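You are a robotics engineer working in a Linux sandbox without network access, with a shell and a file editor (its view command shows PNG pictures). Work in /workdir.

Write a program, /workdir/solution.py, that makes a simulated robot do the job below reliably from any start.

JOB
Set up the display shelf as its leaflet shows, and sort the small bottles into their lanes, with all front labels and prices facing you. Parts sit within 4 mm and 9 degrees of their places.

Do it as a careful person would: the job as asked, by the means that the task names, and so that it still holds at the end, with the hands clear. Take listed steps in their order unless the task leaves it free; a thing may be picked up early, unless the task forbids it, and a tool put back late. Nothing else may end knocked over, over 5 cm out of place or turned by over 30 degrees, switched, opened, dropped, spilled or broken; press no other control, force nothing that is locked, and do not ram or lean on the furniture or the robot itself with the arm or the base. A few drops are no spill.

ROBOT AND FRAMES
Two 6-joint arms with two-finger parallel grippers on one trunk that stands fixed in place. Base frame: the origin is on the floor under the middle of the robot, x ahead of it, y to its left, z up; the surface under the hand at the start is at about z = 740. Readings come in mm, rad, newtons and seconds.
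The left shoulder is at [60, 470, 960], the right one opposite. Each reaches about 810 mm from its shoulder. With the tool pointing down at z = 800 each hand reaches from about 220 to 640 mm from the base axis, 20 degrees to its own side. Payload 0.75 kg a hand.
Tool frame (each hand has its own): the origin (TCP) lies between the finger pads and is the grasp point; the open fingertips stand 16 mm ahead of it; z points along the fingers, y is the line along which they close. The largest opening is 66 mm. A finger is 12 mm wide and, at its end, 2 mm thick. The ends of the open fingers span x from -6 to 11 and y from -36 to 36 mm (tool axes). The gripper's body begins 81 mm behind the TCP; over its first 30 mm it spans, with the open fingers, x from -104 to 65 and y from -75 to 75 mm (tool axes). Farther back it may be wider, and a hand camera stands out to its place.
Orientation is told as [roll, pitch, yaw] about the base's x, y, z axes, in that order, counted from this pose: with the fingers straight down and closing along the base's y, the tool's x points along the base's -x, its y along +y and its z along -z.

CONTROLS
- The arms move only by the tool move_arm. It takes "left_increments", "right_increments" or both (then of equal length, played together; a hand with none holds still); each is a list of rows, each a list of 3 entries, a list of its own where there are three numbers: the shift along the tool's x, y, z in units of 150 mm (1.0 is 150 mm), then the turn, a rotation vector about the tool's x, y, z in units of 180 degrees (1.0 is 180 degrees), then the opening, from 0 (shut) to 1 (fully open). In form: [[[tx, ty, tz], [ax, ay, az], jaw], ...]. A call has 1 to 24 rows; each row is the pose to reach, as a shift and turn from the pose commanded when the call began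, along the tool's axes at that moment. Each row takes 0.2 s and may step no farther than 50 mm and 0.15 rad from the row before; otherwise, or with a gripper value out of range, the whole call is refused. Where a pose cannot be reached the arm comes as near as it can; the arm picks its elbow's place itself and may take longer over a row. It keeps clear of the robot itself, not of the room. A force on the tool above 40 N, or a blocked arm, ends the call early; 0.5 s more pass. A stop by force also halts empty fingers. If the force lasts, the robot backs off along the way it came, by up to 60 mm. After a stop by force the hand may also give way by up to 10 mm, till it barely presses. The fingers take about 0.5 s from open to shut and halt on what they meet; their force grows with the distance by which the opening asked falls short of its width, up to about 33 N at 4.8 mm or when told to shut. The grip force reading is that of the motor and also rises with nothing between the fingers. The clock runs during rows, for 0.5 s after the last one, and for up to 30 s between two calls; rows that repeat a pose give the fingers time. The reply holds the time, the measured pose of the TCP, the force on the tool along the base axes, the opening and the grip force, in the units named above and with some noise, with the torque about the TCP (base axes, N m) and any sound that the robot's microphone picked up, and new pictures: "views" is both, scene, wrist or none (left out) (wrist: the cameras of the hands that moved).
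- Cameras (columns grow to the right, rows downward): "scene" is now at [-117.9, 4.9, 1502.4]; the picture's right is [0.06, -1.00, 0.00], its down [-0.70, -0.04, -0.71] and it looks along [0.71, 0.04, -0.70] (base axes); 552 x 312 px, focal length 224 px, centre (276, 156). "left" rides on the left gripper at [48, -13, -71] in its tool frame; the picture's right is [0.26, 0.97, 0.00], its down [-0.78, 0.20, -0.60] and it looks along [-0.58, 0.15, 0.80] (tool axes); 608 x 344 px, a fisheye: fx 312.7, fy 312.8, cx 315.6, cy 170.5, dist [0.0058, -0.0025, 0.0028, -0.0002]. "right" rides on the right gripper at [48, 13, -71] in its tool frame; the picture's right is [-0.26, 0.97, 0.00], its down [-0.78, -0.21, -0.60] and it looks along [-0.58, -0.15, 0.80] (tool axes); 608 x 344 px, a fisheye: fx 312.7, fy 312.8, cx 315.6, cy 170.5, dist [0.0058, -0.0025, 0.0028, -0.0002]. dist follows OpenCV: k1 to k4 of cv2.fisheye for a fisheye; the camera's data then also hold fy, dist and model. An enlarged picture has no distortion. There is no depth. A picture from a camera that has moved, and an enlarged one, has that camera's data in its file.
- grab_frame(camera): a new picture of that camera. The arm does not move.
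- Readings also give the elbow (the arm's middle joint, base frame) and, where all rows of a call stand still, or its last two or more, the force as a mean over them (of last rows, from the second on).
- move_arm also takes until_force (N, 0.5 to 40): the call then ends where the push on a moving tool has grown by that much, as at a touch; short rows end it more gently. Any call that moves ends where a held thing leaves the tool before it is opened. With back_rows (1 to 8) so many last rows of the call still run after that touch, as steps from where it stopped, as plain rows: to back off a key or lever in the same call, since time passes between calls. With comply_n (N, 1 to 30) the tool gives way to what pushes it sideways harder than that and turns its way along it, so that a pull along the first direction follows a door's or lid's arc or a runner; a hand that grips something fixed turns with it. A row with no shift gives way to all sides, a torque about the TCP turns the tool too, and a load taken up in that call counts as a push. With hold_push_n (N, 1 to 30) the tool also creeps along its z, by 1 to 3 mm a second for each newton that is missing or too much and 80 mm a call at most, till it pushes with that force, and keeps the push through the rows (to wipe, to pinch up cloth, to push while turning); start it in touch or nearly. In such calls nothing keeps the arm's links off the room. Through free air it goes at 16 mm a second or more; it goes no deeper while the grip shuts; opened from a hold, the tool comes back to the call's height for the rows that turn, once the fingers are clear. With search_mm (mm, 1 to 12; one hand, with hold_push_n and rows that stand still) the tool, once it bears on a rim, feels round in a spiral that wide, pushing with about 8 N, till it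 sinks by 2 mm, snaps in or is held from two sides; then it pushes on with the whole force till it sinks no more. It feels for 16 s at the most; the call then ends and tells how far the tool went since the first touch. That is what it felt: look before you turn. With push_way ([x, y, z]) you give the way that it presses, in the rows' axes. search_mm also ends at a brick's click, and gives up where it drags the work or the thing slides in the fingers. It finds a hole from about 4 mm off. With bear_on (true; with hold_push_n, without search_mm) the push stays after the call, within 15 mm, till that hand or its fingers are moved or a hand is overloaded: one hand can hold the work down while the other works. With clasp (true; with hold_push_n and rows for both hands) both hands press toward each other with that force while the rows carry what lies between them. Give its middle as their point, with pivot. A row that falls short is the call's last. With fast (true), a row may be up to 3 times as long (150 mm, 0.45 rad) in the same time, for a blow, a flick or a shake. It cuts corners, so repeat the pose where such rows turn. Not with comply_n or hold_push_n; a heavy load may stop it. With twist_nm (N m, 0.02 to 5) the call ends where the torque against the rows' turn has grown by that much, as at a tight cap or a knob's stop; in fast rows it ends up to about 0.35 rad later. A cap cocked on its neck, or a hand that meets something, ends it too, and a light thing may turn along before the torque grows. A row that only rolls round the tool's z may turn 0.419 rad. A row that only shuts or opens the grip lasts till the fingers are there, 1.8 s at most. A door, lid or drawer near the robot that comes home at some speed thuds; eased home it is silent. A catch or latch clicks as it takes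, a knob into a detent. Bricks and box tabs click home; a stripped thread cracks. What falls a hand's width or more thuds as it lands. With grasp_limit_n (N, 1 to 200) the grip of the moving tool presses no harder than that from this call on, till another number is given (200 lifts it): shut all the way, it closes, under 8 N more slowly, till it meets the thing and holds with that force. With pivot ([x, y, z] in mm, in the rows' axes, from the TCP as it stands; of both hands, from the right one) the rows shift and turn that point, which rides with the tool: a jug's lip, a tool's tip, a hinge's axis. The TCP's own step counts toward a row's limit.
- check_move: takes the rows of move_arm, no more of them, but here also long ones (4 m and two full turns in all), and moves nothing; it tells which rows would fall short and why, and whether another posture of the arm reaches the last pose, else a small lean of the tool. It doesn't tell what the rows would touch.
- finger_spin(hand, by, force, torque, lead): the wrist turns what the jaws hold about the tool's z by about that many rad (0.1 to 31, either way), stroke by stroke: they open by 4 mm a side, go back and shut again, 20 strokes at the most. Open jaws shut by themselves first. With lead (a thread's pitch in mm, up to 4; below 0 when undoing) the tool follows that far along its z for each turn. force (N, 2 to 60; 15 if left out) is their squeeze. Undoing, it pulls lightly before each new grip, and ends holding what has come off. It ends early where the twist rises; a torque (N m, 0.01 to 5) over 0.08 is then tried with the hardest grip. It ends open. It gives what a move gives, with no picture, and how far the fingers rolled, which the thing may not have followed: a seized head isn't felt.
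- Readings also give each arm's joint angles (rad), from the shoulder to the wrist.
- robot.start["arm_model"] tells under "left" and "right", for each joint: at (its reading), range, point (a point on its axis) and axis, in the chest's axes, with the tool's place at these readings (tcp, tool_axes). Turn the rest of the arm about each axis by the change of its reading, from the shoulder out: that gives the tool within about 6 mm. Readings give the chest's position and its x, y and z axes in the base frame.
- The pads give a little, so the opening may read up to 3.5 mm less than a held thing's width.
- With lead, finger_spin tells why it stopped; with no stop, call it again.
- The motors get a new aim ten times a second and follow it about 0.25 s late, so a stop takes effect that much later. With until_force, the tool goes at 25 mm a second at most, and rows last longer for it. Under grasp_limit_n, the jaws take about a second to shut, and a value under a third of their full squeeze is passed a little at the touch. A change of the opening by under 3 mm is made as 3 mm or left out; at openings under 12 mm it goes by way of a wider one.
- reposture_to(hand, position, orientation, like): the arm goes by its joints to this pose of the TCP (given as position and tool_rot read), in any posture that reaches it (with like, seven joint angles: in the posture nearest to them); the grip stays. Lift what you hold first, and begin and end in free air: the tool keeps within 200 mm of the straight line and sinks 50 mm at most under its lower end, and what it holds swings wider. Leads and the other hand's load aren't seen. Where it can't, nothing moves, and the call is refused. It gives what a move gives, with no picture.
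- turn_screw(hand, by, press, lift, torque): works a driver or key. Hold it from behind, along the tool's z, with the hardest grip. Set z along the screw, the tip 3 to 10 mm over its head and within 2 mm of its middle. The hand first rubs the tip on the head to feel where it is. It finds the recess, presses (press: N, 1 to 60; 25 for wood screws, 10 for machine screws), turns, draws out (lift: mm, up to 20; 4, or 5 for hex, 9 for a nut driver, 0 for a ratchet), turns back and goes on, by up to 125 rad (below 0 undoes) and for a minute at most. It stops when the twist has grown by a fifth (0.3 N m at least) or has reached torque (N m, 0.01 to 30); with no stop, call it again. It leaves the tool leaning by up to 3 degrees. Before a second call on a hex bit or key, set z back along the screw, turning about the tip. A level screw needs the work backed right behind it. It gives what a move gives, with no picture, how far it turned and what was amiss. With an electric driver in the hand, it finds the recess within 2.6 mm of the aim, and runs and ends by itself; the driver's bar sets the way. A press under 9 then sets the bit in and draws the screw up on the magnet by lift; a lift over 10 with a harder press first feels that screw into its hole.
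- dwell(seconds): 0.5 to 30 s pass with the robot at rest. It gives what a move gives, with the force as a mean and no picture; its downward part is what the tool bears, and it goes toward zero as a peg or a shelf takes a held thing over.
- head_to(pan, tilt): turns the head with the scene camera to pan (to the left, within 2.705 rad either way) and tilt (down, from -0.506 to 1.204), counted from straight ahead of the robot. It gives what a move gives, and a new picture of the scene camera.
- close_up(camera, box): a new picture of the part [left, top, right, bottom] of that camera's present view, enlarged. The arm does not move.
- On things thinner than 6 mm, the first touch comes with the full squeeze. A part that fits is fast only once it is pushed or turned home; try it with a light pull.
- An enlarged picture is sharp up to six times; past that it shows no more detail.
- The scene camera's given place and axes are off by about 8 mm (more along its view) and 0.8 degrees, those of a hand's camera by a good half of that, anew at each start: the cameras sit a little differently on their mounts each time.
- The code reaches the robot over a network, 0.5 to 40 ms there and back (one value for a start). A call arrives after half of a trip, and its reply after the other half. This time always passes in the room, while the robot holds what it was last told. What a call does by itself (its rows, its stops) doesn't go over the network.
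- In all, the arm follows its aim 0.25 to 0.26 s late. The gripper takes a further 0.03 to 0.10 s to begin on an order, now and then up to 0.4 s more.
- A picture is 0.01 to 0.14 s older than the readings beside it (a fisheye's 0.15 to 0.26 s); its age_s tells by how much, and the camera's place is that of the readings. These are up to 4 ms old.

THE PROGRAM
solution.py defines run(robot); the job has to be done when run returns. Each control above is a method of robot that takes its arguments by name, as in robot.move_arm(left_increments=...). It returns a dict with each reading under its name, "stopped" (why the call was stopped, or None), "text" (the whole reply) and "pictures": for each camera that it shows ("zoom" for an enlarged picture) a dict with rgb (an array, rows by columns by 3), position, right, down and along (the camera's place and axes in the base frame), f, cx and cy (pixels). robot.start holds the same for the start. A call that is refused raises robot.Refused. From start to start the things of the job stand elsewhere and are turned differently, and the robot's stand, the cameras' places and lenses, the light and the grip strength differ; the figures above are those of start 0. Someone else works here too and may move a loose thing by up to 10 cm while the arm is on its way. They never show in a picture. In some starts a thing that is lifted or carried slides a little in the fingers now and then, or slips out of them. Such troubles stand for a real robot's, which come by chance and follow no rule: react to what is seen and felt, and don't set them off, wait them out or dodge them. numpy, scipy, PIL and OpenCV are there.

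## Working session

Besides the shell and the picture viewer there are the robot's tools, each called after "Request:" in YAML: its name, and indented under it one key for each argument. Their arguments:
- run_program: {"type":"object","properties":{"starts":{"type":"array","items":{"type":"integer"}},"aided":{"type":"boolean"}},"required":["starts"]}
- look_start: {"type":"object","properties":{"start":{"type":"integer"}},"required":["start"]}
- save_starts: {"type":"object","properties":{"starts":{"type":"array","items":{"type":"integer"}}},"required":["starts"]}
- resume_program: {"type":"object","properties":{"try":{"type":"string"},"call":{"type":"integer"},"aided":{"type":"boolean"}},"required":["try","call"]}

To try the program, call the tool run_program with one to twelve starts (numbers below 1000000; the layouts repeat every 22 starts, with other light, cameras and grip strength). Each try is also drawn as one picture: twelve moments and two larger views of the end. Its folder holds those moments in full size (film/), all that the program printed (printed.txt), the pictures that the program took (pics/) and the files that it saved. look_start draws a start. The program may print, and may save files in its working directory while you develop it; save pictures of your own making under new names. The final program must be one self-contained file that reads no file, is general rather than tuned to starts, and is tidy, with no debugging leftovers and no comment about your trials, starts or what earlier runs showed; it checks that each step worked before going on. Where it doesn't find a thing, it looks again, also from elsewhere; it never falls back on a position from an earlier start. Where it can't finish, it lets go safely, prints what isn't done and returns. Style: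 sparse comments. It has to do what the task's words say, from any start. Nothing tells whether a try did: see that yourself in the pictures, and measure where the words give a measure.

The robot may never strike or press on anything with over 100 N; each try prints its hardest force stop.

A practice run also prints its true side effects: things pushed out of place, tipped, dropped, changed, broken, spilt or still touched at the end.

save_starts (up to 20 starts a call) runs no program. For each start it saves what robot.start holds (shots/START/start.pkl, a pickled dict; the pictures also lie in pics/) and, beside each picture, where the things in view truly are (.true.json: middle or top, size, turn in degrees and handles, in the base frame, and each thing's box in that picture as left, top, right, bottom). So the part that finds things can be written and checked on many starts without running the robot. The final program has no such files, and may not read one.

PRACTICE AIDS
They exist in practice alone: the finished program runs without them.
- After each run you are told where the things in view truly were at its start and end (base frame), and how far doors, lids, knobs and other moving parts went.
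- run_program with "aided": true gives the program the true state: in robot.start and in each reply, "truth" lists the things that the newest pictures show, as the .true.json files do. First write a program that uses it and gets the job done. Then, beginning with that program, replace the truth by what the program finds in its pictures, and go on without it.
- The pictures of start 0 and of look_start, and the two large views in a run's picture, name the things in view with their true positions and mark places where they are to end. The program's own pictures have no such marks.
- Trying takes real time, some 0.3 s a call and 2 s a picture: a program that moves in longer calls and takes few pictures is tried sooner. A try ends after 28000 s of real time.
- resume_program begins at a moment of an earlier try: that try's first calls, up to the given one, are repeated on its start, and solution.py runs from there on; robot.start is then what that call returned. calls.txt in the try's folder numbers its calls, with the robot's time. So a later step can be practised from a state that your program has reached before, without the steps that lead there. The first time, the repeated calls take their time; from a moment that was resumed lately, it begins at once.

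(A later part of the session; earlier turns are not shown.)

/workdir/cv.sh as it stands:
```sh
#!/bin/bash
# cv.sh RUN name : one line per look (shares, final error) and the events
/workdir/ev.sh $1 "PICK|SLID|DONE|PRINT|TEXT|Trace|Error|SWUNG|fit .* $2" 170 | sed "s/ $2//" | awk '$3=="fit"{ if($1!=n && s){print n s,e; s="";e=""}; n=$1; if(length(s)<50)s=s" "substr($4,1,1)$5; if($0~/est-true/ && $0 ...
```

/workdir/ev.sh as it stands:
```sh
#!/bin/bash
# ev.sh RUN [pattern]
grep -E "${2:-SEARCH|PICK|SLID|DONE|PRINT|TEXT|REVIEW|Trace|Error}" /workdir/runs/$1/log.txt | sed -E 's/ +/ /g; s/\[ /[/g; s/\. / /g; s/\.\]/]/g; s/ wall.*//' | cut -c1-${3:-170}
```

Request:
run_program:
  starts: [4,0,7]
  aided: true

```text
start 4: the program ran to its end; ended at 322 s after 229 calls; force stops 0; side effects: none; picture: runs/056_start4/film.png
truly, at the start (base frame, mm): lane divider middle [359.0, 380.0, 775.0], turned -93.0 degrees; lane divider middle [393.0, 378.0, 775.0], turned -93.0 degrees; lane divider middle [427.0, 377.0, 775.0], turned -93.0 degrees; front guard middle [642.0, 86.0, 768.0], turned -84.0 degrees; toilet cleaner ticket middle [386.0, -265.0, 771.0], turned -75.0 degrees; bathroom cleaner ticket middle [315.0, -185.0, 771.0], turned -75.0 degrees; bleach ticket middle [340.0, -278.0, 771.0], turned -75.0 degrees; floor cleaner ticket middle [361.0, -173.0, 771.0], turned -75.0 degrees; small bleach bottle middle [537.0, 521.0, 837.0], turned 49.0 degrees; small toilet cleaner bottle middle [535.0, 435.0, 829.0], turned -83.0 degrees; small floor cleaner bottle middle [534.0, 345.0, 829.0], turned 81.0 degrees; small bathroom cleaner bottle middle [615.0, 520.0, 829.0], turned -105.0 degrees; small toilet cleaner bottle middle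 [614.0, 431.0, 829.0], turned 104.0 degrees; small bleach bottle middle [612.0, 344.0, 837.0], turned -161.0 degrees; small bathroom cleaner bottle middle [540.0, -191.0, 829.0], turned 98.0 degrees; small floor cleaner bottle middle [543.0, -279.0, 829.0], turned -98.0 degrees
truly, at the end (base frame, mm): lane divider middle [359.0, 380.0, 775.0], turned -93.0 degrees; lane divider middle [393.0, 378.0, 775.0], turned -93.0 degrees; lane divider middle [427.0, 377.0, 775.0], turned -93.0 degrees; front guard middle [408.0, 66.0, 776.0], turned -90.0 degrees; toilet cleaner ticket middle [386.0, -265.0, 771.0], turned -75.0 degrees; bathroom cleaner ticket middle [315.0, -185.0, 771.0], turned -75.0 degrees; bleach ticket middle [340.0, -278.0, 771.0], turned -75.0 degrees; floor cleaner ticket middle [361.0, -173.0, 771.0], turned -75.0 degrees; small bleach bottle middle [537.0, 521.0, 837.0], turned 49.0 degrees; small toilet cleaner bottle middle [535.0, 435.0, 829.0], turned -83.0 degrees; small floor cleaner bottle middle [534.0, 345.0, 829.0], turned 81.0 degrees; small bathroom cleaner bottle middle [615.0, 520.0, 829.0], turned -105.0 degrees; small toilet cleaner bottle middle [614.0, 431.0, 829.0], turned 104.0 degrees; small bleach bottle middle [612.0, 344.0, 837.0], turned -161.0 degrees; small bathroom cleaner bottle middle [540.0, -191.0, 829.0], turned 98.0 degrees; small floor cleaner bottle middle [543.0, -279.0, 829.0], turned -98.0 degrees
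The display is set up.

start 0: the program ran to its end; ended at 140 s after 117 calls; force stops 0; side effects: none; picture: runs/056_start0/film.png
truly, at the start (base frame, mm): lane divider middle [298.0, 275.0, 775.0], turned -107.0 degrees; lane divider middle [330.0, 265.0, 775.0], turned -107.0 degrees; lane divider middle [363.0, 255.0, 775.0], turned -107.0 degrees; front guard middle [679.0, 77.0, 768.0], turned -88.0 degrees; toilet cleaner ticket middle [436.0, -293.0, 771.0], turned -96.0 degrees; bathroom cleaner ticket middle [399.0, -193.0, 771.0], turned -96.0 degrees; bleach ticket middle [389.0, -288.0, 771.0], turned -96.0 degrees; floor cleaner ticket middle [447.0, -198.0, 771.0], turned -96.0 degrees; small bleach bottle middle [573.0, 516.0, 837.0], turned 53.0 degrees; small toilet cleaner bottle middle [577.0, 429.0, 829.0], turned -79.0 degrees; small floor cleaner bottle middle [582.0, 340.0, 829.0], turned 85.0 degrees; small bathroom cleaner bottle middle [651.0, 520.0, 829.0], turned -101.0 degrees; small toilet cleaner bottle middle [656.0, 431.0, 829.0], turned 108.0 degrees; small bleach bottle middle [660.0, 344.0, 837.0], turned -157.0 degrees; small bathroom cleaner bottle middle [567.0, -182.0, 829.0], turned 95.0 degrees; small floor cleaner bottle middle [565.0, -270.0, 829.0], turned -101.0 degrees
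truly, at the end (base frame, mm): lane divider middle [298.0, 275.0, 775.0], turned -107.0 degrees; lane divider middle [330.0, 265.0, 775.0], turned -107.0 degrees; lane divider middle [363.0, 255.0, 775.0], turned -107.0 degrees; front guard middle [719.0, 87.0, 747.0], turned -90.0 degrees; toilet cleaner ticket middle [436.0, -293.0, 771.0], turned -96.0 degrees; bathroom cleaner ticket middle [399.0, -193.0, 771.0], turned -96.0 degrees; bleach ticket middle [389.0, -288.0, 771.0], turned -96.0 degrees; floor cleaner ticket middle [447.0, -198.0, 771.0], turned -96.0 degrees; small bleach bottle middle [573.0, 516.0, 837.0], turned 53.0 degrees; small toilet cleaner bottle middle [577.0, 429.0, 829.0], turned -79.0 degrees; small floor cleaner bottle middle [582.0, 340.0, 829.0], turned 85.0 degrees; small bathroom cleaner bottle middle [651.0, 520.0, 829.0], turned -101.0 degrees; small toilet cleaner bottle middle [656.0, 431.0, 829.0], turned 108.0 degrees; small bleach bottle middle [660.0, 344.0, 837.0], turned -157.0 degrees; small bathroom cleaner bottle middle [567.0, -182.0, 829.0], turned 95.0 degrees; small floor cleaner bottle middle [565.0, -270.0, 829.0], turned -101.0 degrees
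Stopped: the front guard does not get in its slot.
Not done: the front guard in its slot.

start 7: the program ran to its end; ended at 413 s after 351 calls; force stops 0; side effects: none; picture: runs/056_start7/film.png
truly, at the start (base frame, mm): lane divider middle [386.0, 389.0, 775.0], turned -96.0 degrees; lane divider middle [420.0, 385.0, 775.0], turned -96.0 degrees; lane divider middle [454.0, 382.0, 775.0], turned -96.0 degrees; front guard middle [641.0, 58.0, 768.0], turned -86.0 degrees; toilet cleaner ticket middle [359.0, -310.0, 771.0], turned -115.0 degrees; bathroom cleaner ticket middle [355.0, -203.0, 771.0], turned -115.0 degrees; bleach ticket middle [315.0, -290.0, 771.0], turned -115.0 degrees; floor cleaner ticket middle [398.0, -223.0, 771.0], turned -115.0 degrees; small bleach bottle middle [541.0, 516.0, 837.0], turned 56.0 degrees; small toilet cleaner bottle middle [549.0, 429.0, 829.0], turned -76.0 degrees; small floor cleaner bottle middle [558.0, 341.0, 829.0], turned 88.0 degrees; small bathroom cleaner bottle middle [619.0, 524.0, 829.0], turned -98.0 degrees; small toilet cleaner bottle middle [628.0, 435.0, 829.0], turned 111.0 degrees; small bleach bottle middle [636.0, 348.0, 837.0], turned -154.0 degrees; small bathroom cleaner bottle middle [539.0, -180.0, 829.0], turned 96.0 degrees; small floor cleaner bottle middle [539.0, -268.0, 829.0], turned -100.0 degrees
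truly, at the end (base frame, mm): lane divider middle [386.0, 389.0, 775.0], turned -96.0 degrees; lane divider middle [420.0, 385.0, 775.0], turned -96.0 degrees; lane divider middle [454.0, 382.0, 775.0], turned -96.0 degrees; front guard middle [408.0, 68.0, 789.0], turned -90.0 degrees; toilet cleaner ticket middle [359.0, -310.0, 771.0], turned -115.0 degrees; bathroom cleaner ticket middle [355.0, -203.0, 771.0], turned -115.0 degrees; bleach ticket middle [315.0, -290.0, 771.0], turned -115.0 degrees; floor cleaner ticket middle [398.0, -223.0, 771.0], turned -115.0 degrees; small bleach bottle middle [541.0, 516.0, 837.0], turned 56.0 degrees; small toilet cleaner bottle middle [549.0, 429.0, 829.0], turned -76.0 degrees; small floor cleaner bottle middle [558.0, 341.0, 829.0], turned 88.0 degrees; small bathroom cleaner bottle middle [619.0, 524.0, 829.0], turned -98.0 degrees; small toilet cleaner bottle middle [628.0, 435.0, 829.0], turned 111.0 degrees; small bleach bottle middle [636.0, 348.0, 837.0], turned -154.0 degrees; small bathroom cleaner bottle middle [539.0, -180.0, 829.0], turned 96.0 degrees; small floor cleaner bottle middle [539.0, -268.0, 829.0], turned -100.0 degrees
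Stopped: the front guard does not get in its slot.
Not done: the front guard in its slot.
```

```bash
cd /workdir; for r in runs/056*; do echo $r; ./cv.sh $(basename $r) "front guard" | sed -n '/DROP/,$p' | head -32; done
```

```text
runs/056_start0
[77 110] PRINT Tr DROP [0 7.9 -3.1] [.5 1.7 26.6 9.9 1.8 23 ] est-true [6.6 -3.9 .2] yaw 1 tilt 15/14
[82 118] PRINT Trouble: dropped.
[93 s.24 s.24 s.98 
[93 131] PRINT Trouble: no can be brought in its slot.
[97 sNone 
[97 131] PRINT Trouble: no can be brought in its slot.
[101 sNone 
[101 131] PRINT Trouble: no can be brought in its slot.
[105 sNone 
[105 131] PRINT Trouble: no can be brought in its slot.
[109 sNone 
[109 131] PRINT Trouble: no can be brought in its slot.
[113 sNone 
[113 131] PRINT Trouble: no can be brought in its slot.
[117 sNone 
[117 131] PRINT Trouble: no can be brought in its slot.
[117 131] PRINT Stopped: the does not get in its slot.
[117 131] PRINT Not done: the in its slot.
runs/056_start4
[82 115] PRINT Tr DROP [0 7.3 -3.5] [2.6 -.3 33 3.6 -.3 32.7] est-true [-1.6 -9.5 -.4] yaw -0 tilt 10/10
[87 123] PRINT Trouble: dropped.
[98 s.9 s.9 e [-1.3 -1.2 -.8] yaw -1 tilt 2/2
[98 138] PICK left [641 82 753 2 2 5] at [-5 84 37] room .08
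[103 s.91 l.85 s.93 l.74 e [-.7 -1.2 1.1] yaw -1 tilt 6/2
[110 s.97 l.87 e [-1.5 -1.2 -.8] yaw -0 tilt 9/8
[110 157] PRINT Tr DROP [0 5.3 -1.9] [-1.3 5.1 42 3.3 5.5 26.7] est-true [-1.5 -1.2 -.8] yaw -0 tilt 9/8
[115 165] PRINT Trouble: dropped.
[126 s.95 e [-.3 -10 -4.1] yaw -1 tilt 6/12
[126 179] PICK left [640 87 750 2 -5 5] at [-3 56 38] room .10
[131 s.95 l.82 s.95 l.87 e [-3.1 -10 -.5] yaw -0 tilt 8/12
[138 s.96 l.84 s.96 l.84 e [-.7 -9.6 -.7] yaw -1 tilt 15/14
[138 198] PRINT Tr DROP [0 5.9 -.7] [.1 1.6 43.5 4.9 1.8 31.3] est-true [-.4 -9.7 -1.1] yaw -1 tilt 14/14
[143 206] PRINT Trouble: dropped.
[154 s.91 s.92 e [-1.2 -1.3 -0 ] yaw -1 tilt 2/2
[154 220] PICK left [640 94 754 2 -1 5] at [-5 30 37] room .04
[159 s.93 l.81 s.94 l.71 e [1.4 -10 -.4] yaw -1 tilt 5/2
[165 s.95 l.53 s.96 l.43 e [-.7 -1.3 -.1] yaw -1 tilt 9/9
[165 238] PRINT Tr DROP [0 9.2 -2 ] [1.6 17.1 36.6 .4 17.3 27 ] est-true [-.8 -10 -.3] yaw -1 tilt 9/9
[170 247] PRINT Trouble: dropped.
[181 s.87 s.89 
[181 261] PICK left [639 80 750 2 -5 5] at [-3 63 34] room .10
[186 s.84 l.74 s.86 l.8 e [-4.1 -1.7 -.6] yaw -1 tilt 5/12
[186 272] PICK left [633 100 753 3 -4 6] at [-2 30 38] room .06
[192 s.79 l.9 s.95 l.9 e [-1.6 -1.4 .9] yaw -1 tilt 13/12
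[198 s.93 l.71 s.93 l.7 e [-1 -10 0] yaw -1 tilt 16/15
[201 s.9 l.88 s.91 l.88 e [-1.3 -10 .6] yaw -1 tilt 16/15
[204 s.9 l.92 s.91 l.92 e [-2.5 -8.7 .1] yaw -1 tilt 1/1
[207 s.95 l.86 s.95 l.86 e [-2.5 -9 .1] yaw -0 tilt 0/0
[210 s.95 l.93 e [-2.2 -8.5 .1] yaw -0 tilt 0/1
[213 s.95 l.99 e [-1.8 -8 -.2] yaw -0 tilt 0/1
[217 s.97 l.91 e [-1.9 -8.3 -.1] yaw -0 tilt 0/1
runs/056_start7
[77 108] PRINT Tr DROP [0 7 -2.1] [2.7 -.8 23.3 -4.1 -.7 29 ] est-true [-1.4 -7.1 -.9] yaw -1 tilt 7/9
[82 115] PRINT Trouble: dropped.
[93 s.96 e [-.5 -8.3 -2.9] yaw -2 tilt 5/12
[93 129] PICK left [638 55 751 2 -5 3] at [-2 56 38] room .06
[98 s.94 l.92 e [-2.7 -8.7 -.9] yaw -1 tilt 6/12
[105 s.97 l.85 s.97 l.89 e [1.8 -8.1 -1.1] yaw -1 tilt 9/9
[105 148] PRINT Tr DROP [0 9.7 -1.7] [-.9 6.2 39.9 1.8 6.4 28.7] est-true [1.7 -8.2 -.9] yaw -1 tilt 10/9
[110 156] PRINT Trouble: dropped.
[121 s.93 e [1.8 -7.7 -2.6] yaw -1 tilt 4/2
[121 170] PICK left [639 66 751 1 3 4] at [-2 112 38] room .08
[126 s.98 l.88 e [1.5 -8.1 -2.1] yaw -1 tilt 3/2
[133 s.98 lNone e [1.5 -8.3 -1.6] yaw -0 tilt 3/2
[133 189] PRINT Tr DROP [0 1.4 -2.8] [-.7 14.9 39.5 3.4 15.2 27.2] est-true [1.5 -8.3 -1.6] yaw -0 tilt 3/2
[138 196] PRINT Trouble: dropped.
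[149 s.84 s.83 
[149 210] PICK left [641 42 753 2 -2 4] at [-3 63 33] room .08
[154 s.84 l.99 s.84 l.99 
[159 s.68 l.61 s.7 l.57 s.7 l.59 
[159 227] PRINT Tr DROP [0 8.7 .8] [-.4 -5.8 31.5 -2.1 -5.5 19.2] 
[164 234] PRINT Trouble: dropped.
[175 s.86 s.86 
[175 248] PICK left [641 47 752 2 2 4] at [-3 112 38] room .11
[180 s.88 l.8 s.89 l.84 
[187 s.84 l.59 s.84 l.62 s.85 l.62 
[190 s.75 l.3 s.75 l.27 s.75 l.3 
[193 s.83 l.37 s.84 l.35 s.84 l.33 
[197 s.82 l.38 s.82 l.5 s.89 l.48 
[200 s.83 l.54 s.84 l.59 s.88 l.57 
[204 s.72 l.39 s.87 l.37 sNone lNone 
[204 284] SLID [-.1 2.9 -9 4.6 .1 -0 ]
[207 s.28 l.39 s.56 lNone sNone l.34 
[210 s.81 l.25 s.83 l.25 s.37 l.31 
```

```bash
cd /workdir; ls; wc -l src/*.py; cat build.sh
```

```text
all.txt
build.sh
crop.py
cv.sh
dev
ev.sh
f.png
final039.py
fl.sh
last.sh
m.png
m038.png
m2.png
mont.py
pics
runs
seg.sh
shots
solution.py
src
src039
start0
sum.sh
zz.sh
   276 src/a_geom.py
   163 src/b_models.py
    36 src/b_products.py
   260 src/c_vision.py
    49 src/c_wide.py
   224 src/d_kin.py
   279 src/e_plan.py
   364 src/f_site.py
   547 src/g_job.py
  2198 total
#!/bin/bash
# build.sh [extra files...]  -> solution.py
cd /workdir; cat src/[a-y]_*.py "$@" > solution.py; python3 -c "import ast;ast.parse(open('solution.py').read())"; wc -l solution.py
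```

```bash
cd /workdir; cat src/f_site.py
```

```text
# ---------------------------------------------------------------- what stands where

UPRIGHT = spread(1, 1, 0.02, 0.005, 0.005, 1)
SLOT_PLAY, BOTTLE_PLAY = spread(0.7, 0.7, 0.2, 0.1, 3, 0.6), spread(300, 300, 0.3, 0.1, 0.1, 300)
SLOT_APPROACH, TABLE_APPROACH = [(0, 0, 30), (0, 0, 17)], [(0, 0, 30), (0, 0, 6)]
LANE_APPROACH = [(-25, -10, 75), (-5, 0, 66), (-5, 0, 19), (0, 0, 17), (0, 0, 4)]
SHELF_SLOTS = {
    "divider stand": ([pose(DIVIDER_X, y - LANE / 2, DECK) @ about("z", np.pi / 2) for y in LANES[:-1]],
                      [(-5, 0, 46), (-4, 0, 16), (-0.5, 0, 15)]),
    "guard stand": ([pose(0, 0, DECK)], [(-3, 0, 72), (-1, 0, 42), (0, 0, 29)]),
    "ticket stand": ([pose(TICKET_X, y, DECK) for y in LANES], SLOT_APPROACH)}
ROUND_TURNS = np.arange(-180, 180, 1.5) * DEG


class Part(Frame):
    """A loose thing of the job. Its doubt is how unsure the turn of a round one is.

    A plate counts as crooked from its slipping out till it is gripped again.
    """

    def __init__(self, belief, kind, local, sigma, parent=None):
        super().__init__(belief, local, sigma, parent, kind.shape, kind.name)
        self.kind, self.doubt, self.origin, self.crooked = kind, np.pi, None, False

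    @property
    def fallen(self):
        return not (self.kind.flat or isinstance(self.parent, Hand)) and lean_of(self.T) > 16 * DEG


def turns_on(z, degrees):
    return [pose(z=z) @ about("z", angle * DEG) for angle in degrees]


def inside_any(things, shape, T):
    middle = apply(T, shape.corners.mean(0))
    spots = [(apply(inv(thing.T), middle), thing.shape) for thing in things]
    return any(((spot > other.low - 8) & (spot < other.high + 8)).all() for spot, other in spots)


class Site:
    """The estimate of the work place, and the looks that keep it up to date."""

    def __init__(self, robot):
        self.robot, self.belief = robot, Belief()
        self.arms = [Arm(robot, side, self.belief) for side in ("left", "right")]
        self.lenses = dict(robot.start["pictures"], **robot.head_to(pan=0.08, tilt=0.82)["pictures"])
        self.camera = Frame(self.belief, camera_pose(self.lenses["scene"]), spread(6, 6, 10, 0.6, 0.6, 0.6),
                            name="scene")
        self.platform = Frame(self.belief, pose(z=TABLE_Z), UPRIGHT * (9, 1, 1, 1, 1, 0.7), None, PLATFORM, "platform")
        self.fixtures, self.parts = {"platform": self.platform}, []
        self.order, self.bare, self.shelved = None, [], set()

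    def things(self, *but):
        return [thing for thing in [*self.fixtures.values(), *self.parts] if thing not in but]

    def bodies(self, camera, but=None):
        found = [(thing.shape, thing.T) for thing in self.things(but)]
        for arm in self.arms:
            found += [(arm.hand.shape, arm.hand.T)] + ([] if camera is arm.camera else arm.bodies())
        return found

    def landmarks(self):
        return [fixture for name, fixture in self.fixtures.items() if name == "shelf" or name in STANDS]

    def lacks(self, kind):
        return STOCK.count(kind) - sum(part.kind is kind for part in self.parts)

    def slots(self, kind):
        """The seats that take a kind of plate: those of the shelf, from the left, then those of its stand."""
        name = next(name for name in STANDS if kind in STANDS[name][2])
        places, approach = SHELF_SLOTS[name]
        seats = [Seat(self.fixtures.get("shelf"), place, approach, SLOT_PLAY) for place in places]
        seats += [Seat(self.fixtures.get(name), pose(x, y, STAND_FLOOR), SLOT_APPROACH, SLOT_PLAY)
                  for x, y in STANDS[name][3]]
        return [seat for seat in seats if seat.holder]

    def seat_under(self, part):
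        if not part.kind.flat:
            return Seat(part.parent, part.local, TABLE_APPROACH, BOTTLE_PLAY)
        seats = [seat.turned(angle) for seat in self.slots(part.kind) for angle in (0, np.pi)]
        return min(seats, key=lambda seat: np.dot((1, 20), apart(seat.T, part.T)))

    def is_free(self, T, but=None):
        return all(apart(part.T, T)[0] > 15 for part in self.parts if part is not but)

    def close_up(self, camera, box):
        picture = self.robot.close_up(camera=camera.name, box=[int(round(side)) for side in box])["pictures"]["zoom"]
        return Shot(picture, camera)

    def scene_box(self, points):
        whole = Shot(self.lenses["scene"], self.camera)
        pixels = whole.pixels(apply(inv(self.camera.T), points))
        size = whole.size * np.clip((np.ptp(pixels, axis=0) / whole.size).max(), 1 / 6, 1)
        return np.clip((pixels.min(0) + pixels.max(0) - size) / 2, 0, whole.size - size), size

    def scene_shot(self, *things, border=12):
        points = np.vstack([apply(thing.T, thing.shape.skin[::3]) for thing in things])
        corner, size = self.scene_box(np.vstack([points + border, points - border]))
        self.camera.loosen(spread(0.08, 0.08, 0.15, 0.006, 0.006, 0.006))
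        return self.close_up(self.camera, np.r_[corner, corner + size])

    def closer(self, view, thing, border=25):
        return self.scene_shot(thing, border=border) if view.camera is self.camera else view

    def hand_shot(self, arm):
        """A wide view past the fingers; the pause lets the camera's delay pass."""
        time.sleep(0.25)
        lens = self.lenses[arm.side]
        box = np.array([-0.74, -0.32, 0.74, -0.14]) * lens["f"] + 2 * [lens["cx"], lens["cy"]]
        return self.close_up(arm.camera, box)

    def hand_look(self, arm):
        """A hand's picture, after it has corrected that hand's pose by the landmarks in it."""
        shot = self.hand_shot(arm)
        if self.landmarks():
            self.fit(shot, self.landmarks(), 0.55)
        return shot

    def overview(self):
        """One picture of the whole table, joined from four enlarged ones."""
        corner, size = self.scene_box(np.array(list(itertools.product((300, 760), (-480, 660), (720, 930)))))
        tiles = [self.close_up(self.camera, np.r_[corner + size * 0.49 * at, corner + size * (0.51 + 0.49 * at)])
                 for at in np.array([(0, 0), (1, 0), (0, 1), (1, 1)])]
        first = tiles[0]
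        joined = np.full((*(first.size[::-1] * 1.94).astype(int), 3), np.nan, np.float32)
        for tile in tiles:
            scale = first.f / tile.f
            placed = cv2.warpAffine(tile.rgb, np.c_[np.eye(2) * scale, first.centre - tile.centre * scale],
                                    joined.shape[1::-1], borderValue=3 * [np.nan])
            both = np.isfinite(joined + placed)
            joined = np.where(np.isnan(joined), placed * (joined[both].sum() + 1) / (placed[both].sum() + 1), joined)
        cx, cy = first.centre + 0.5
        return Shot(dict(rgb=np.nan_to_num(joined), f=first.f, cx=cx, cy=cy), self.camera)

    def fit(self, shot, things, least=0.45):
        return fit(shot, things, lambda: self.bodies(shot.camera), least)

    def surface(self, shot, part):
        return shot.surface([(part.shape, part.T)] + self.bodies(shot.camera, part))

    def spot(self, shots, part, wider, centre=np.eye(4), least=0.45):
        """Fits a part to pictures, if need be ever farther from its estimate. None means that it is hidden."""
        before, best, kept, fallen = self.belief.save(), 0.0, None, part.fallen
        for reach, needed in ((0, least), (1, 0.55), (3, 0.6)):
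            part.loosen(wider * reach, centre)
            shares = [share for share in [self.fit(shot, [part], 0.52) for shot in shots] if share is not None]
            if not reach:
                views = len(shares)
            if not views:
                return None
            share = sum(shares) / max(views, len(shares))
            if self.is_free(part.T, part) and (fallen or not part.fallen) and share > max(needed, best + 0.03 * reach):
                best, kept = share, self.belief.save()
            self.belief.restore(before)
            if best > 0.92 - 0.2 * reach:
                break
        if kept:
            self.belief.restore(kept)
            for shot in shots if part.kind.round else []:
                self.read_label(shot, part)
        return bool(kept)

    def read_label(self, shot, part):
        """Turns a round bottle's estimate as its label shows, weighed against what was known."""
        points, tone = self.surface(shot, part)
        square = (unit(points * (1, 1, 0)) * unit(apply(inv(part.T), shot.camera.T[:3, 3]) - points)).sum(1) > 0.2
        odds = label_odds(part.shape, points[square], tone[square], ROUND_TURNS)
        odds *= np.exp(-0.5 * (ROUND_TURNS / part.doubt) ** 2) + 1e-4
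        turn = ROUND_TURNS[odds.argmax()]
        part.spin(turn)
        part.doubt = max(np.sqrt(np.average(2 - 2 * np.cos(ROUND_TURNS - turn), weights=odds)), 4 * DEG)

    def read_price(self, shot, ticket):
        """Turns a ticket's estimate round unless its printed side is where the picture has it."""
        points, tone = self.surface(shot, ticket)
        price = tone[(np.abs(points[:, 1:] - (0, 23.5)) < (24, 7.5)).all(1)].mean(1)
        if len(price) > 30 and (price.std() > 0.15) != (apply(inv(ticket.T), shot.camera.T[:3, 3])[0] < 0):
            ticket.spin(np.pi)

    def search(self, view, upset=False):
        """Looks in a view for all that is not found yet; tells whether everything now is."""
        if "shelf" not in self.fixtures:
            self.find_fixture(view, "shelf", SHELF, range(-42, 43, 3))
        if "leaflet" not in self.fixtures:
            self.find_leaflet(view)
        places = self.fallen_places(view) if upset else []
        self.find_fallen(view, places, 0.75)
        self.find_bottles(view)
        self.find_fallen(view, places, 0.68)
        for name, (_, _, kinds, _) in STANDS.items():
            if any(map(self.lacks, kinds)):
                self.find_stand(view, name)
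                self.find_plates(view, kinds, self.fixtures.get(name))
                if self.shelved.intersection(kinds):
                    self.find_plates(view, kinds, self.fixtures["shelf"])
        if view.camera is self.camera:
            self.fit(view, [self.platform], 0.3)
            self.find_bare_table(view)
        return {"shelf", "leaflet"} <= set(self.fixtures) and not any(map(self.lacks, STOCK))

    def find_fixture(self, view, name, shape, degrees):
        """Adds a fixture at the best fitting of the places that look like it; gives the picture that confirms it."""
        places = [T for _, T in detect(view, shape, turns_on(TABLE_Z, degrees), 25)
                  if not inside_any(self.fixtures.values(), shape, T)]
        before, best = self.belief.save(), (0.3, None)
        fixture = self.fixtures[name] = Frame(self.belief, np.eye(4), UPRIGHT, None, shape, name)
        start = self.belief.save()
        for T in places[:6]:
            fixture.reset(T, UPRIGHT * (12, 12, 1, 1, 1, 6))
            share = self.fit(view, [fixture], 0.3) or 0
            if share > best[0] + 0.05:
                best = share, self.belief.save()
            self.belief.restore(start)
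        if best[1]:
            self.belief.restore(best[1])
            fixture.loosen(UPRIGHT)
            shot = self.closer(view, fixture)
            if (self.fit(shot, [fixture]) or 0) > 0.6:
                return shot
        del self.fixtures[name]
        return self.belief.restore(before)

    def find_leaflet(self, view):
        """Finds the leaflet, and reads the order of the lanes from its plan."""
        shot = self.find_fixture(view, "leaflet", LEAFLET, range(-30, 31, 3))
        if shot:
            page = inv(shot.camera.T) @ self.fixtures["leaflet"].T @ LEAFLET_PAGE
            cell = np.array([(0, y, z + row) for y in range(-8, 9) for z in range(-5, 6) for row in PLAN_ROWS])
            lanes = [shot.colours(shot.pixels(apply(page, cell + (0, y, 0)))).mean(0) for y in PLAN_LANES]
            tops = [np.average([colour for _, colour in kind.shape.lofts[:2]], 0, (3, 1)) for kind in BOTTLES]
            misses = log_colour(np.array(lanes))[:, None] - log_colour(np.array(tops))
            self.order = linear_sum_assignment(misses.var(2) + 0.1 * misses.mean(2) ** 2)[1]

    def find_stand(self, view, name):
        """Searches for a stand, unless it still is where it was."""
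        (_, _, kinds, slots), stand = STANDS[name], self.fixtures.get(name)
        if stand:
            if (self.fit(self.closer(view, stand), [stand]) or 1) > 0.4:
                return
            self.parts = [part for part in self.parts if part.parent is not stand]
            del self.fixtures[name]
        bare = stand_shape(*STANDS[name])
        plates = [loft for x, y in slots for loft in moved(kinds[0].shape.lofts, x, y, STAND_FLOOR)]
        full = self.lacks(kinds[0]) == len(slots)
        filled = Shape(*bare.lofts, *((rings, colour if full else None) for rings, colour in plates), slack=bare.slack)
        if self.find_fixture(view, name, filled, np.arange(-90, 90, 500 / bare.high[1])):
            self.fixtures[name].shape = bare

    def find_plates(self, view, kinds, holder):
        """Tries the missing ones of these kinds in a holder's free slots, matched to them by colour."""
        missing = [kind for kind in dict.fromkeys(kinds) for _ in range(self.lacks(kind))]
        seats = [seat for seat in self.slots(kinds[0]) if seat.holder is holder and self.is_free(seat.T)]
        shot = missing and seats and self.closer(view, holder, 55)
        while missing and seats:
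            bodies = [(kinds[0].shape, seat.T) for seat in seats]
            faces = [shot.surface([body] + bodies + self.bodies(shot.camera)) for body in bodies]
            pairs = linear_sum_assignment([[colour_misfit(kind.shape, *face) for kind in missing] for face in faces])
            parts = [Part(self.belief, missing[k], seats[at].local, SLOT_PLAY, holder) for at, k in zip(*pairs)]
            seats = [seat for at, seat in enumerate(seats) if at not in pairs[0]]
            self.parts += parts
            for part in parts:
                if not self.spot([shot], part, SLOT_PLAY):
                    self.parts.remove(part)
                    continue
                missing.remove(part.kind)
                if part.kind in TICKETS:
                    self.read_price(shot, part)

    def find_bottles(self, view):
        known, rests = len(self.parts), turns_on(TABLE_Z + TRAY_FLOOR, range(0, 360, 30))
        places = [(kind, *at) for kind in filter(self.lacks, BOTTLES) for at in detect(view, kind.shape, rests, 5)]
        for least in (0.66, 0.56):
            for kind, _, T in sorted(places, key=lambda place: -place[1]):
                if self.lacks(kind) and not inside_any(self.parts, kind.shape, T):
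                    poses = [T @ turn for turn in turns_on(0, (0,) if kind.round else range(0, 360, 60))]
                    self.try_part(view, kind, poses, spread(7, 7, 0.5, 0.02, 0.02, 1 if kind.round else 18), least)
        found = self.parts[known:]
        for part in found:
            group = [other for other in found if apart(other.T, part.T)[0] < 220]
            if len(group) > 4 and not inside_any(self.fixtures.values(), TRAY, part.T):
                feet = np.array([other.T[:2, 3] for other in group])
                across = np.linalg.svd(feet - feet.mean(0))[2][1]
                T = pose(*feet.mean(0), TABLE_Z) @ about("z", np.arctan2(across[1], across[0]))
                tray = Frame(self.belief, T, UPRIGHT * (5, 5, 1, 1, 1, 3), None, TRAY, f"tray {len(self.fixtures)}")
                self.fixtures[tray.name] = tray
                self.fit(self.closer(view, tray), [tray], 0.3)
        for part in found:
            self.parts.remove(part)
            turns = turns_on(self.floor_at(part.T) - part.T[2, 3], (0,) if part.kind.round else (0, 180))
            self.try_part(view, part.kind, [part.T @ turn for turn in turns], spread(4, 4, 0.5, 0.02, 0.02, 6), 0.5)

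    def fallen_places(self, view):
        """The places that look most like a missing bottle that lies or leans."""
        places = []
        for kind in filter(self.lacks, BOTTLES):
            shape = kind.shape
            leans = [about("y", lean * DEG) @ pose(z=-shape.high[2] / 2) for lean in np.linspace(-90, 90, 9) if lean]
            rests = [turn @ T for T in leans
                     for turn in turns_on(TABLE_Z - apply(T, shape.skin)[:, 2].min(), range(0, 360, 12))]
            found = detect(view, shape, rests, 200)
            places += [(kind, T) for _, T in found if not inside_any(self.parts, shape, T)][:10]
        return places

    def find_fallen(self, view, places, least):
        for kind, T in places:
            if self.lacks(kind) and not inside_any(self.parts, kind.shape, T):
                poses = [T @ turn for turn in turns_on(0, (0,) if kind.round else range(0, 360, 90))]
                part = self.try_part(view, kind, poses, spread(9, 9, 9, 9, 9, 1 if kind.round else 20), least)
                if part and (lean_of(part.T) < 4 * DEG or self.mostly_hidden(view, part)):
                    self.parts.remove(part)
                elif part:
                    self.ground(part, view.camera.T[:3, 3])

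    def mostly_hidden(self, view, part):
        return len(self.surface(view, part)[0]) < 0.25 * len(view.surface([(part.shape, part.T)])[0])

    def ground(self, part, eye):
        """Levels an estimate that is nearly level, and shifts it along the line of sight onto what is under it."""
        T, lean = part.T, lean_of(part.T)
        if 86 * DEG < lean < 95 * DEG:
            T = between(upright(T), T, [90 * DEG / lean])[0]
        poses = np.array([pose(*unit(eye - T[:3, 3]) * step) @ T for step in range(-10, 26)])
        clear = Relief(self.fixtures.values()).clears(poses, part.shape.skin, 0)
        part.reset(poses[clear.argmax()] if clear.any() else T, spread(0.5, 0.5, 0.5, 0.5, 0.5, 2))

    def floor_at(self, T):
        for fixture in self.fixtures.values():
            spot, shape = (inv(fixture.T) @ T)[:2, 3], fixture.shape
            if shape in (TRAY, SHELF) and ((spot > shape.low[:2]) & (spot < shape.high[:2])).all():
                return TABLE_Z + (TRAY_FLOOR if shape is TRAY else DECK)
        return TABLE_Z

    def try_part(self, view, kind, poses, sigma, least):
        """Adds a part at the best of some rough poses, if enough of its edges show there."""
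        before = self.belief.save()
        part = Part(self.belief, kind, poses[0], sigma)
        self.parts.append(part)
        shot, outcomes = self.closer(view, part), []
        start = self.belief.save()
        for T in poses:
            part.reset(T, 0 * sigma)
            part.loosen(sigma, pose(z=kind.shape.high[2] / 2))
            share = self.fit(shot, [part]) or 0
            if share > least and not inside_any(self.parts[:-1], kind.shape, part.T):
                misfit = colour_misfit(kind.shape, *self.surface(shot, part))
                outcomes.append((share - 0.5 * misfit, self.belief.save()))
            self.belief.restore(start)
        if not outcomes:
            self.parts.remove(part)
            return self.belief.restore(before)
        self.belief.restore(max(outcomes, key=lambda outcome: outcome[0])[1])
        if kind.round:
            self.read_label(shot, part)
        return part

    def find_bare_table(self, view):
        """Places before the shelf that show the table's wood all round."""
        places = np.array(list(itertools.product(range(230, 351, 20), range(-300, 301, 20), [TABLE_Z])))
        patch = np.array(list(itertools.product(range(-40, 41, 10), range(-40, 41, 10), [0])))
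        pixels = view.pixels(apply(inv(view.camera.T), places[:, None] + patch))
        wood = likeness(view.colours(pixels, balanced(view.rgb)), WOOD) > 0.15
        self.bare = places[wood.mean(1) > 0.9]
```

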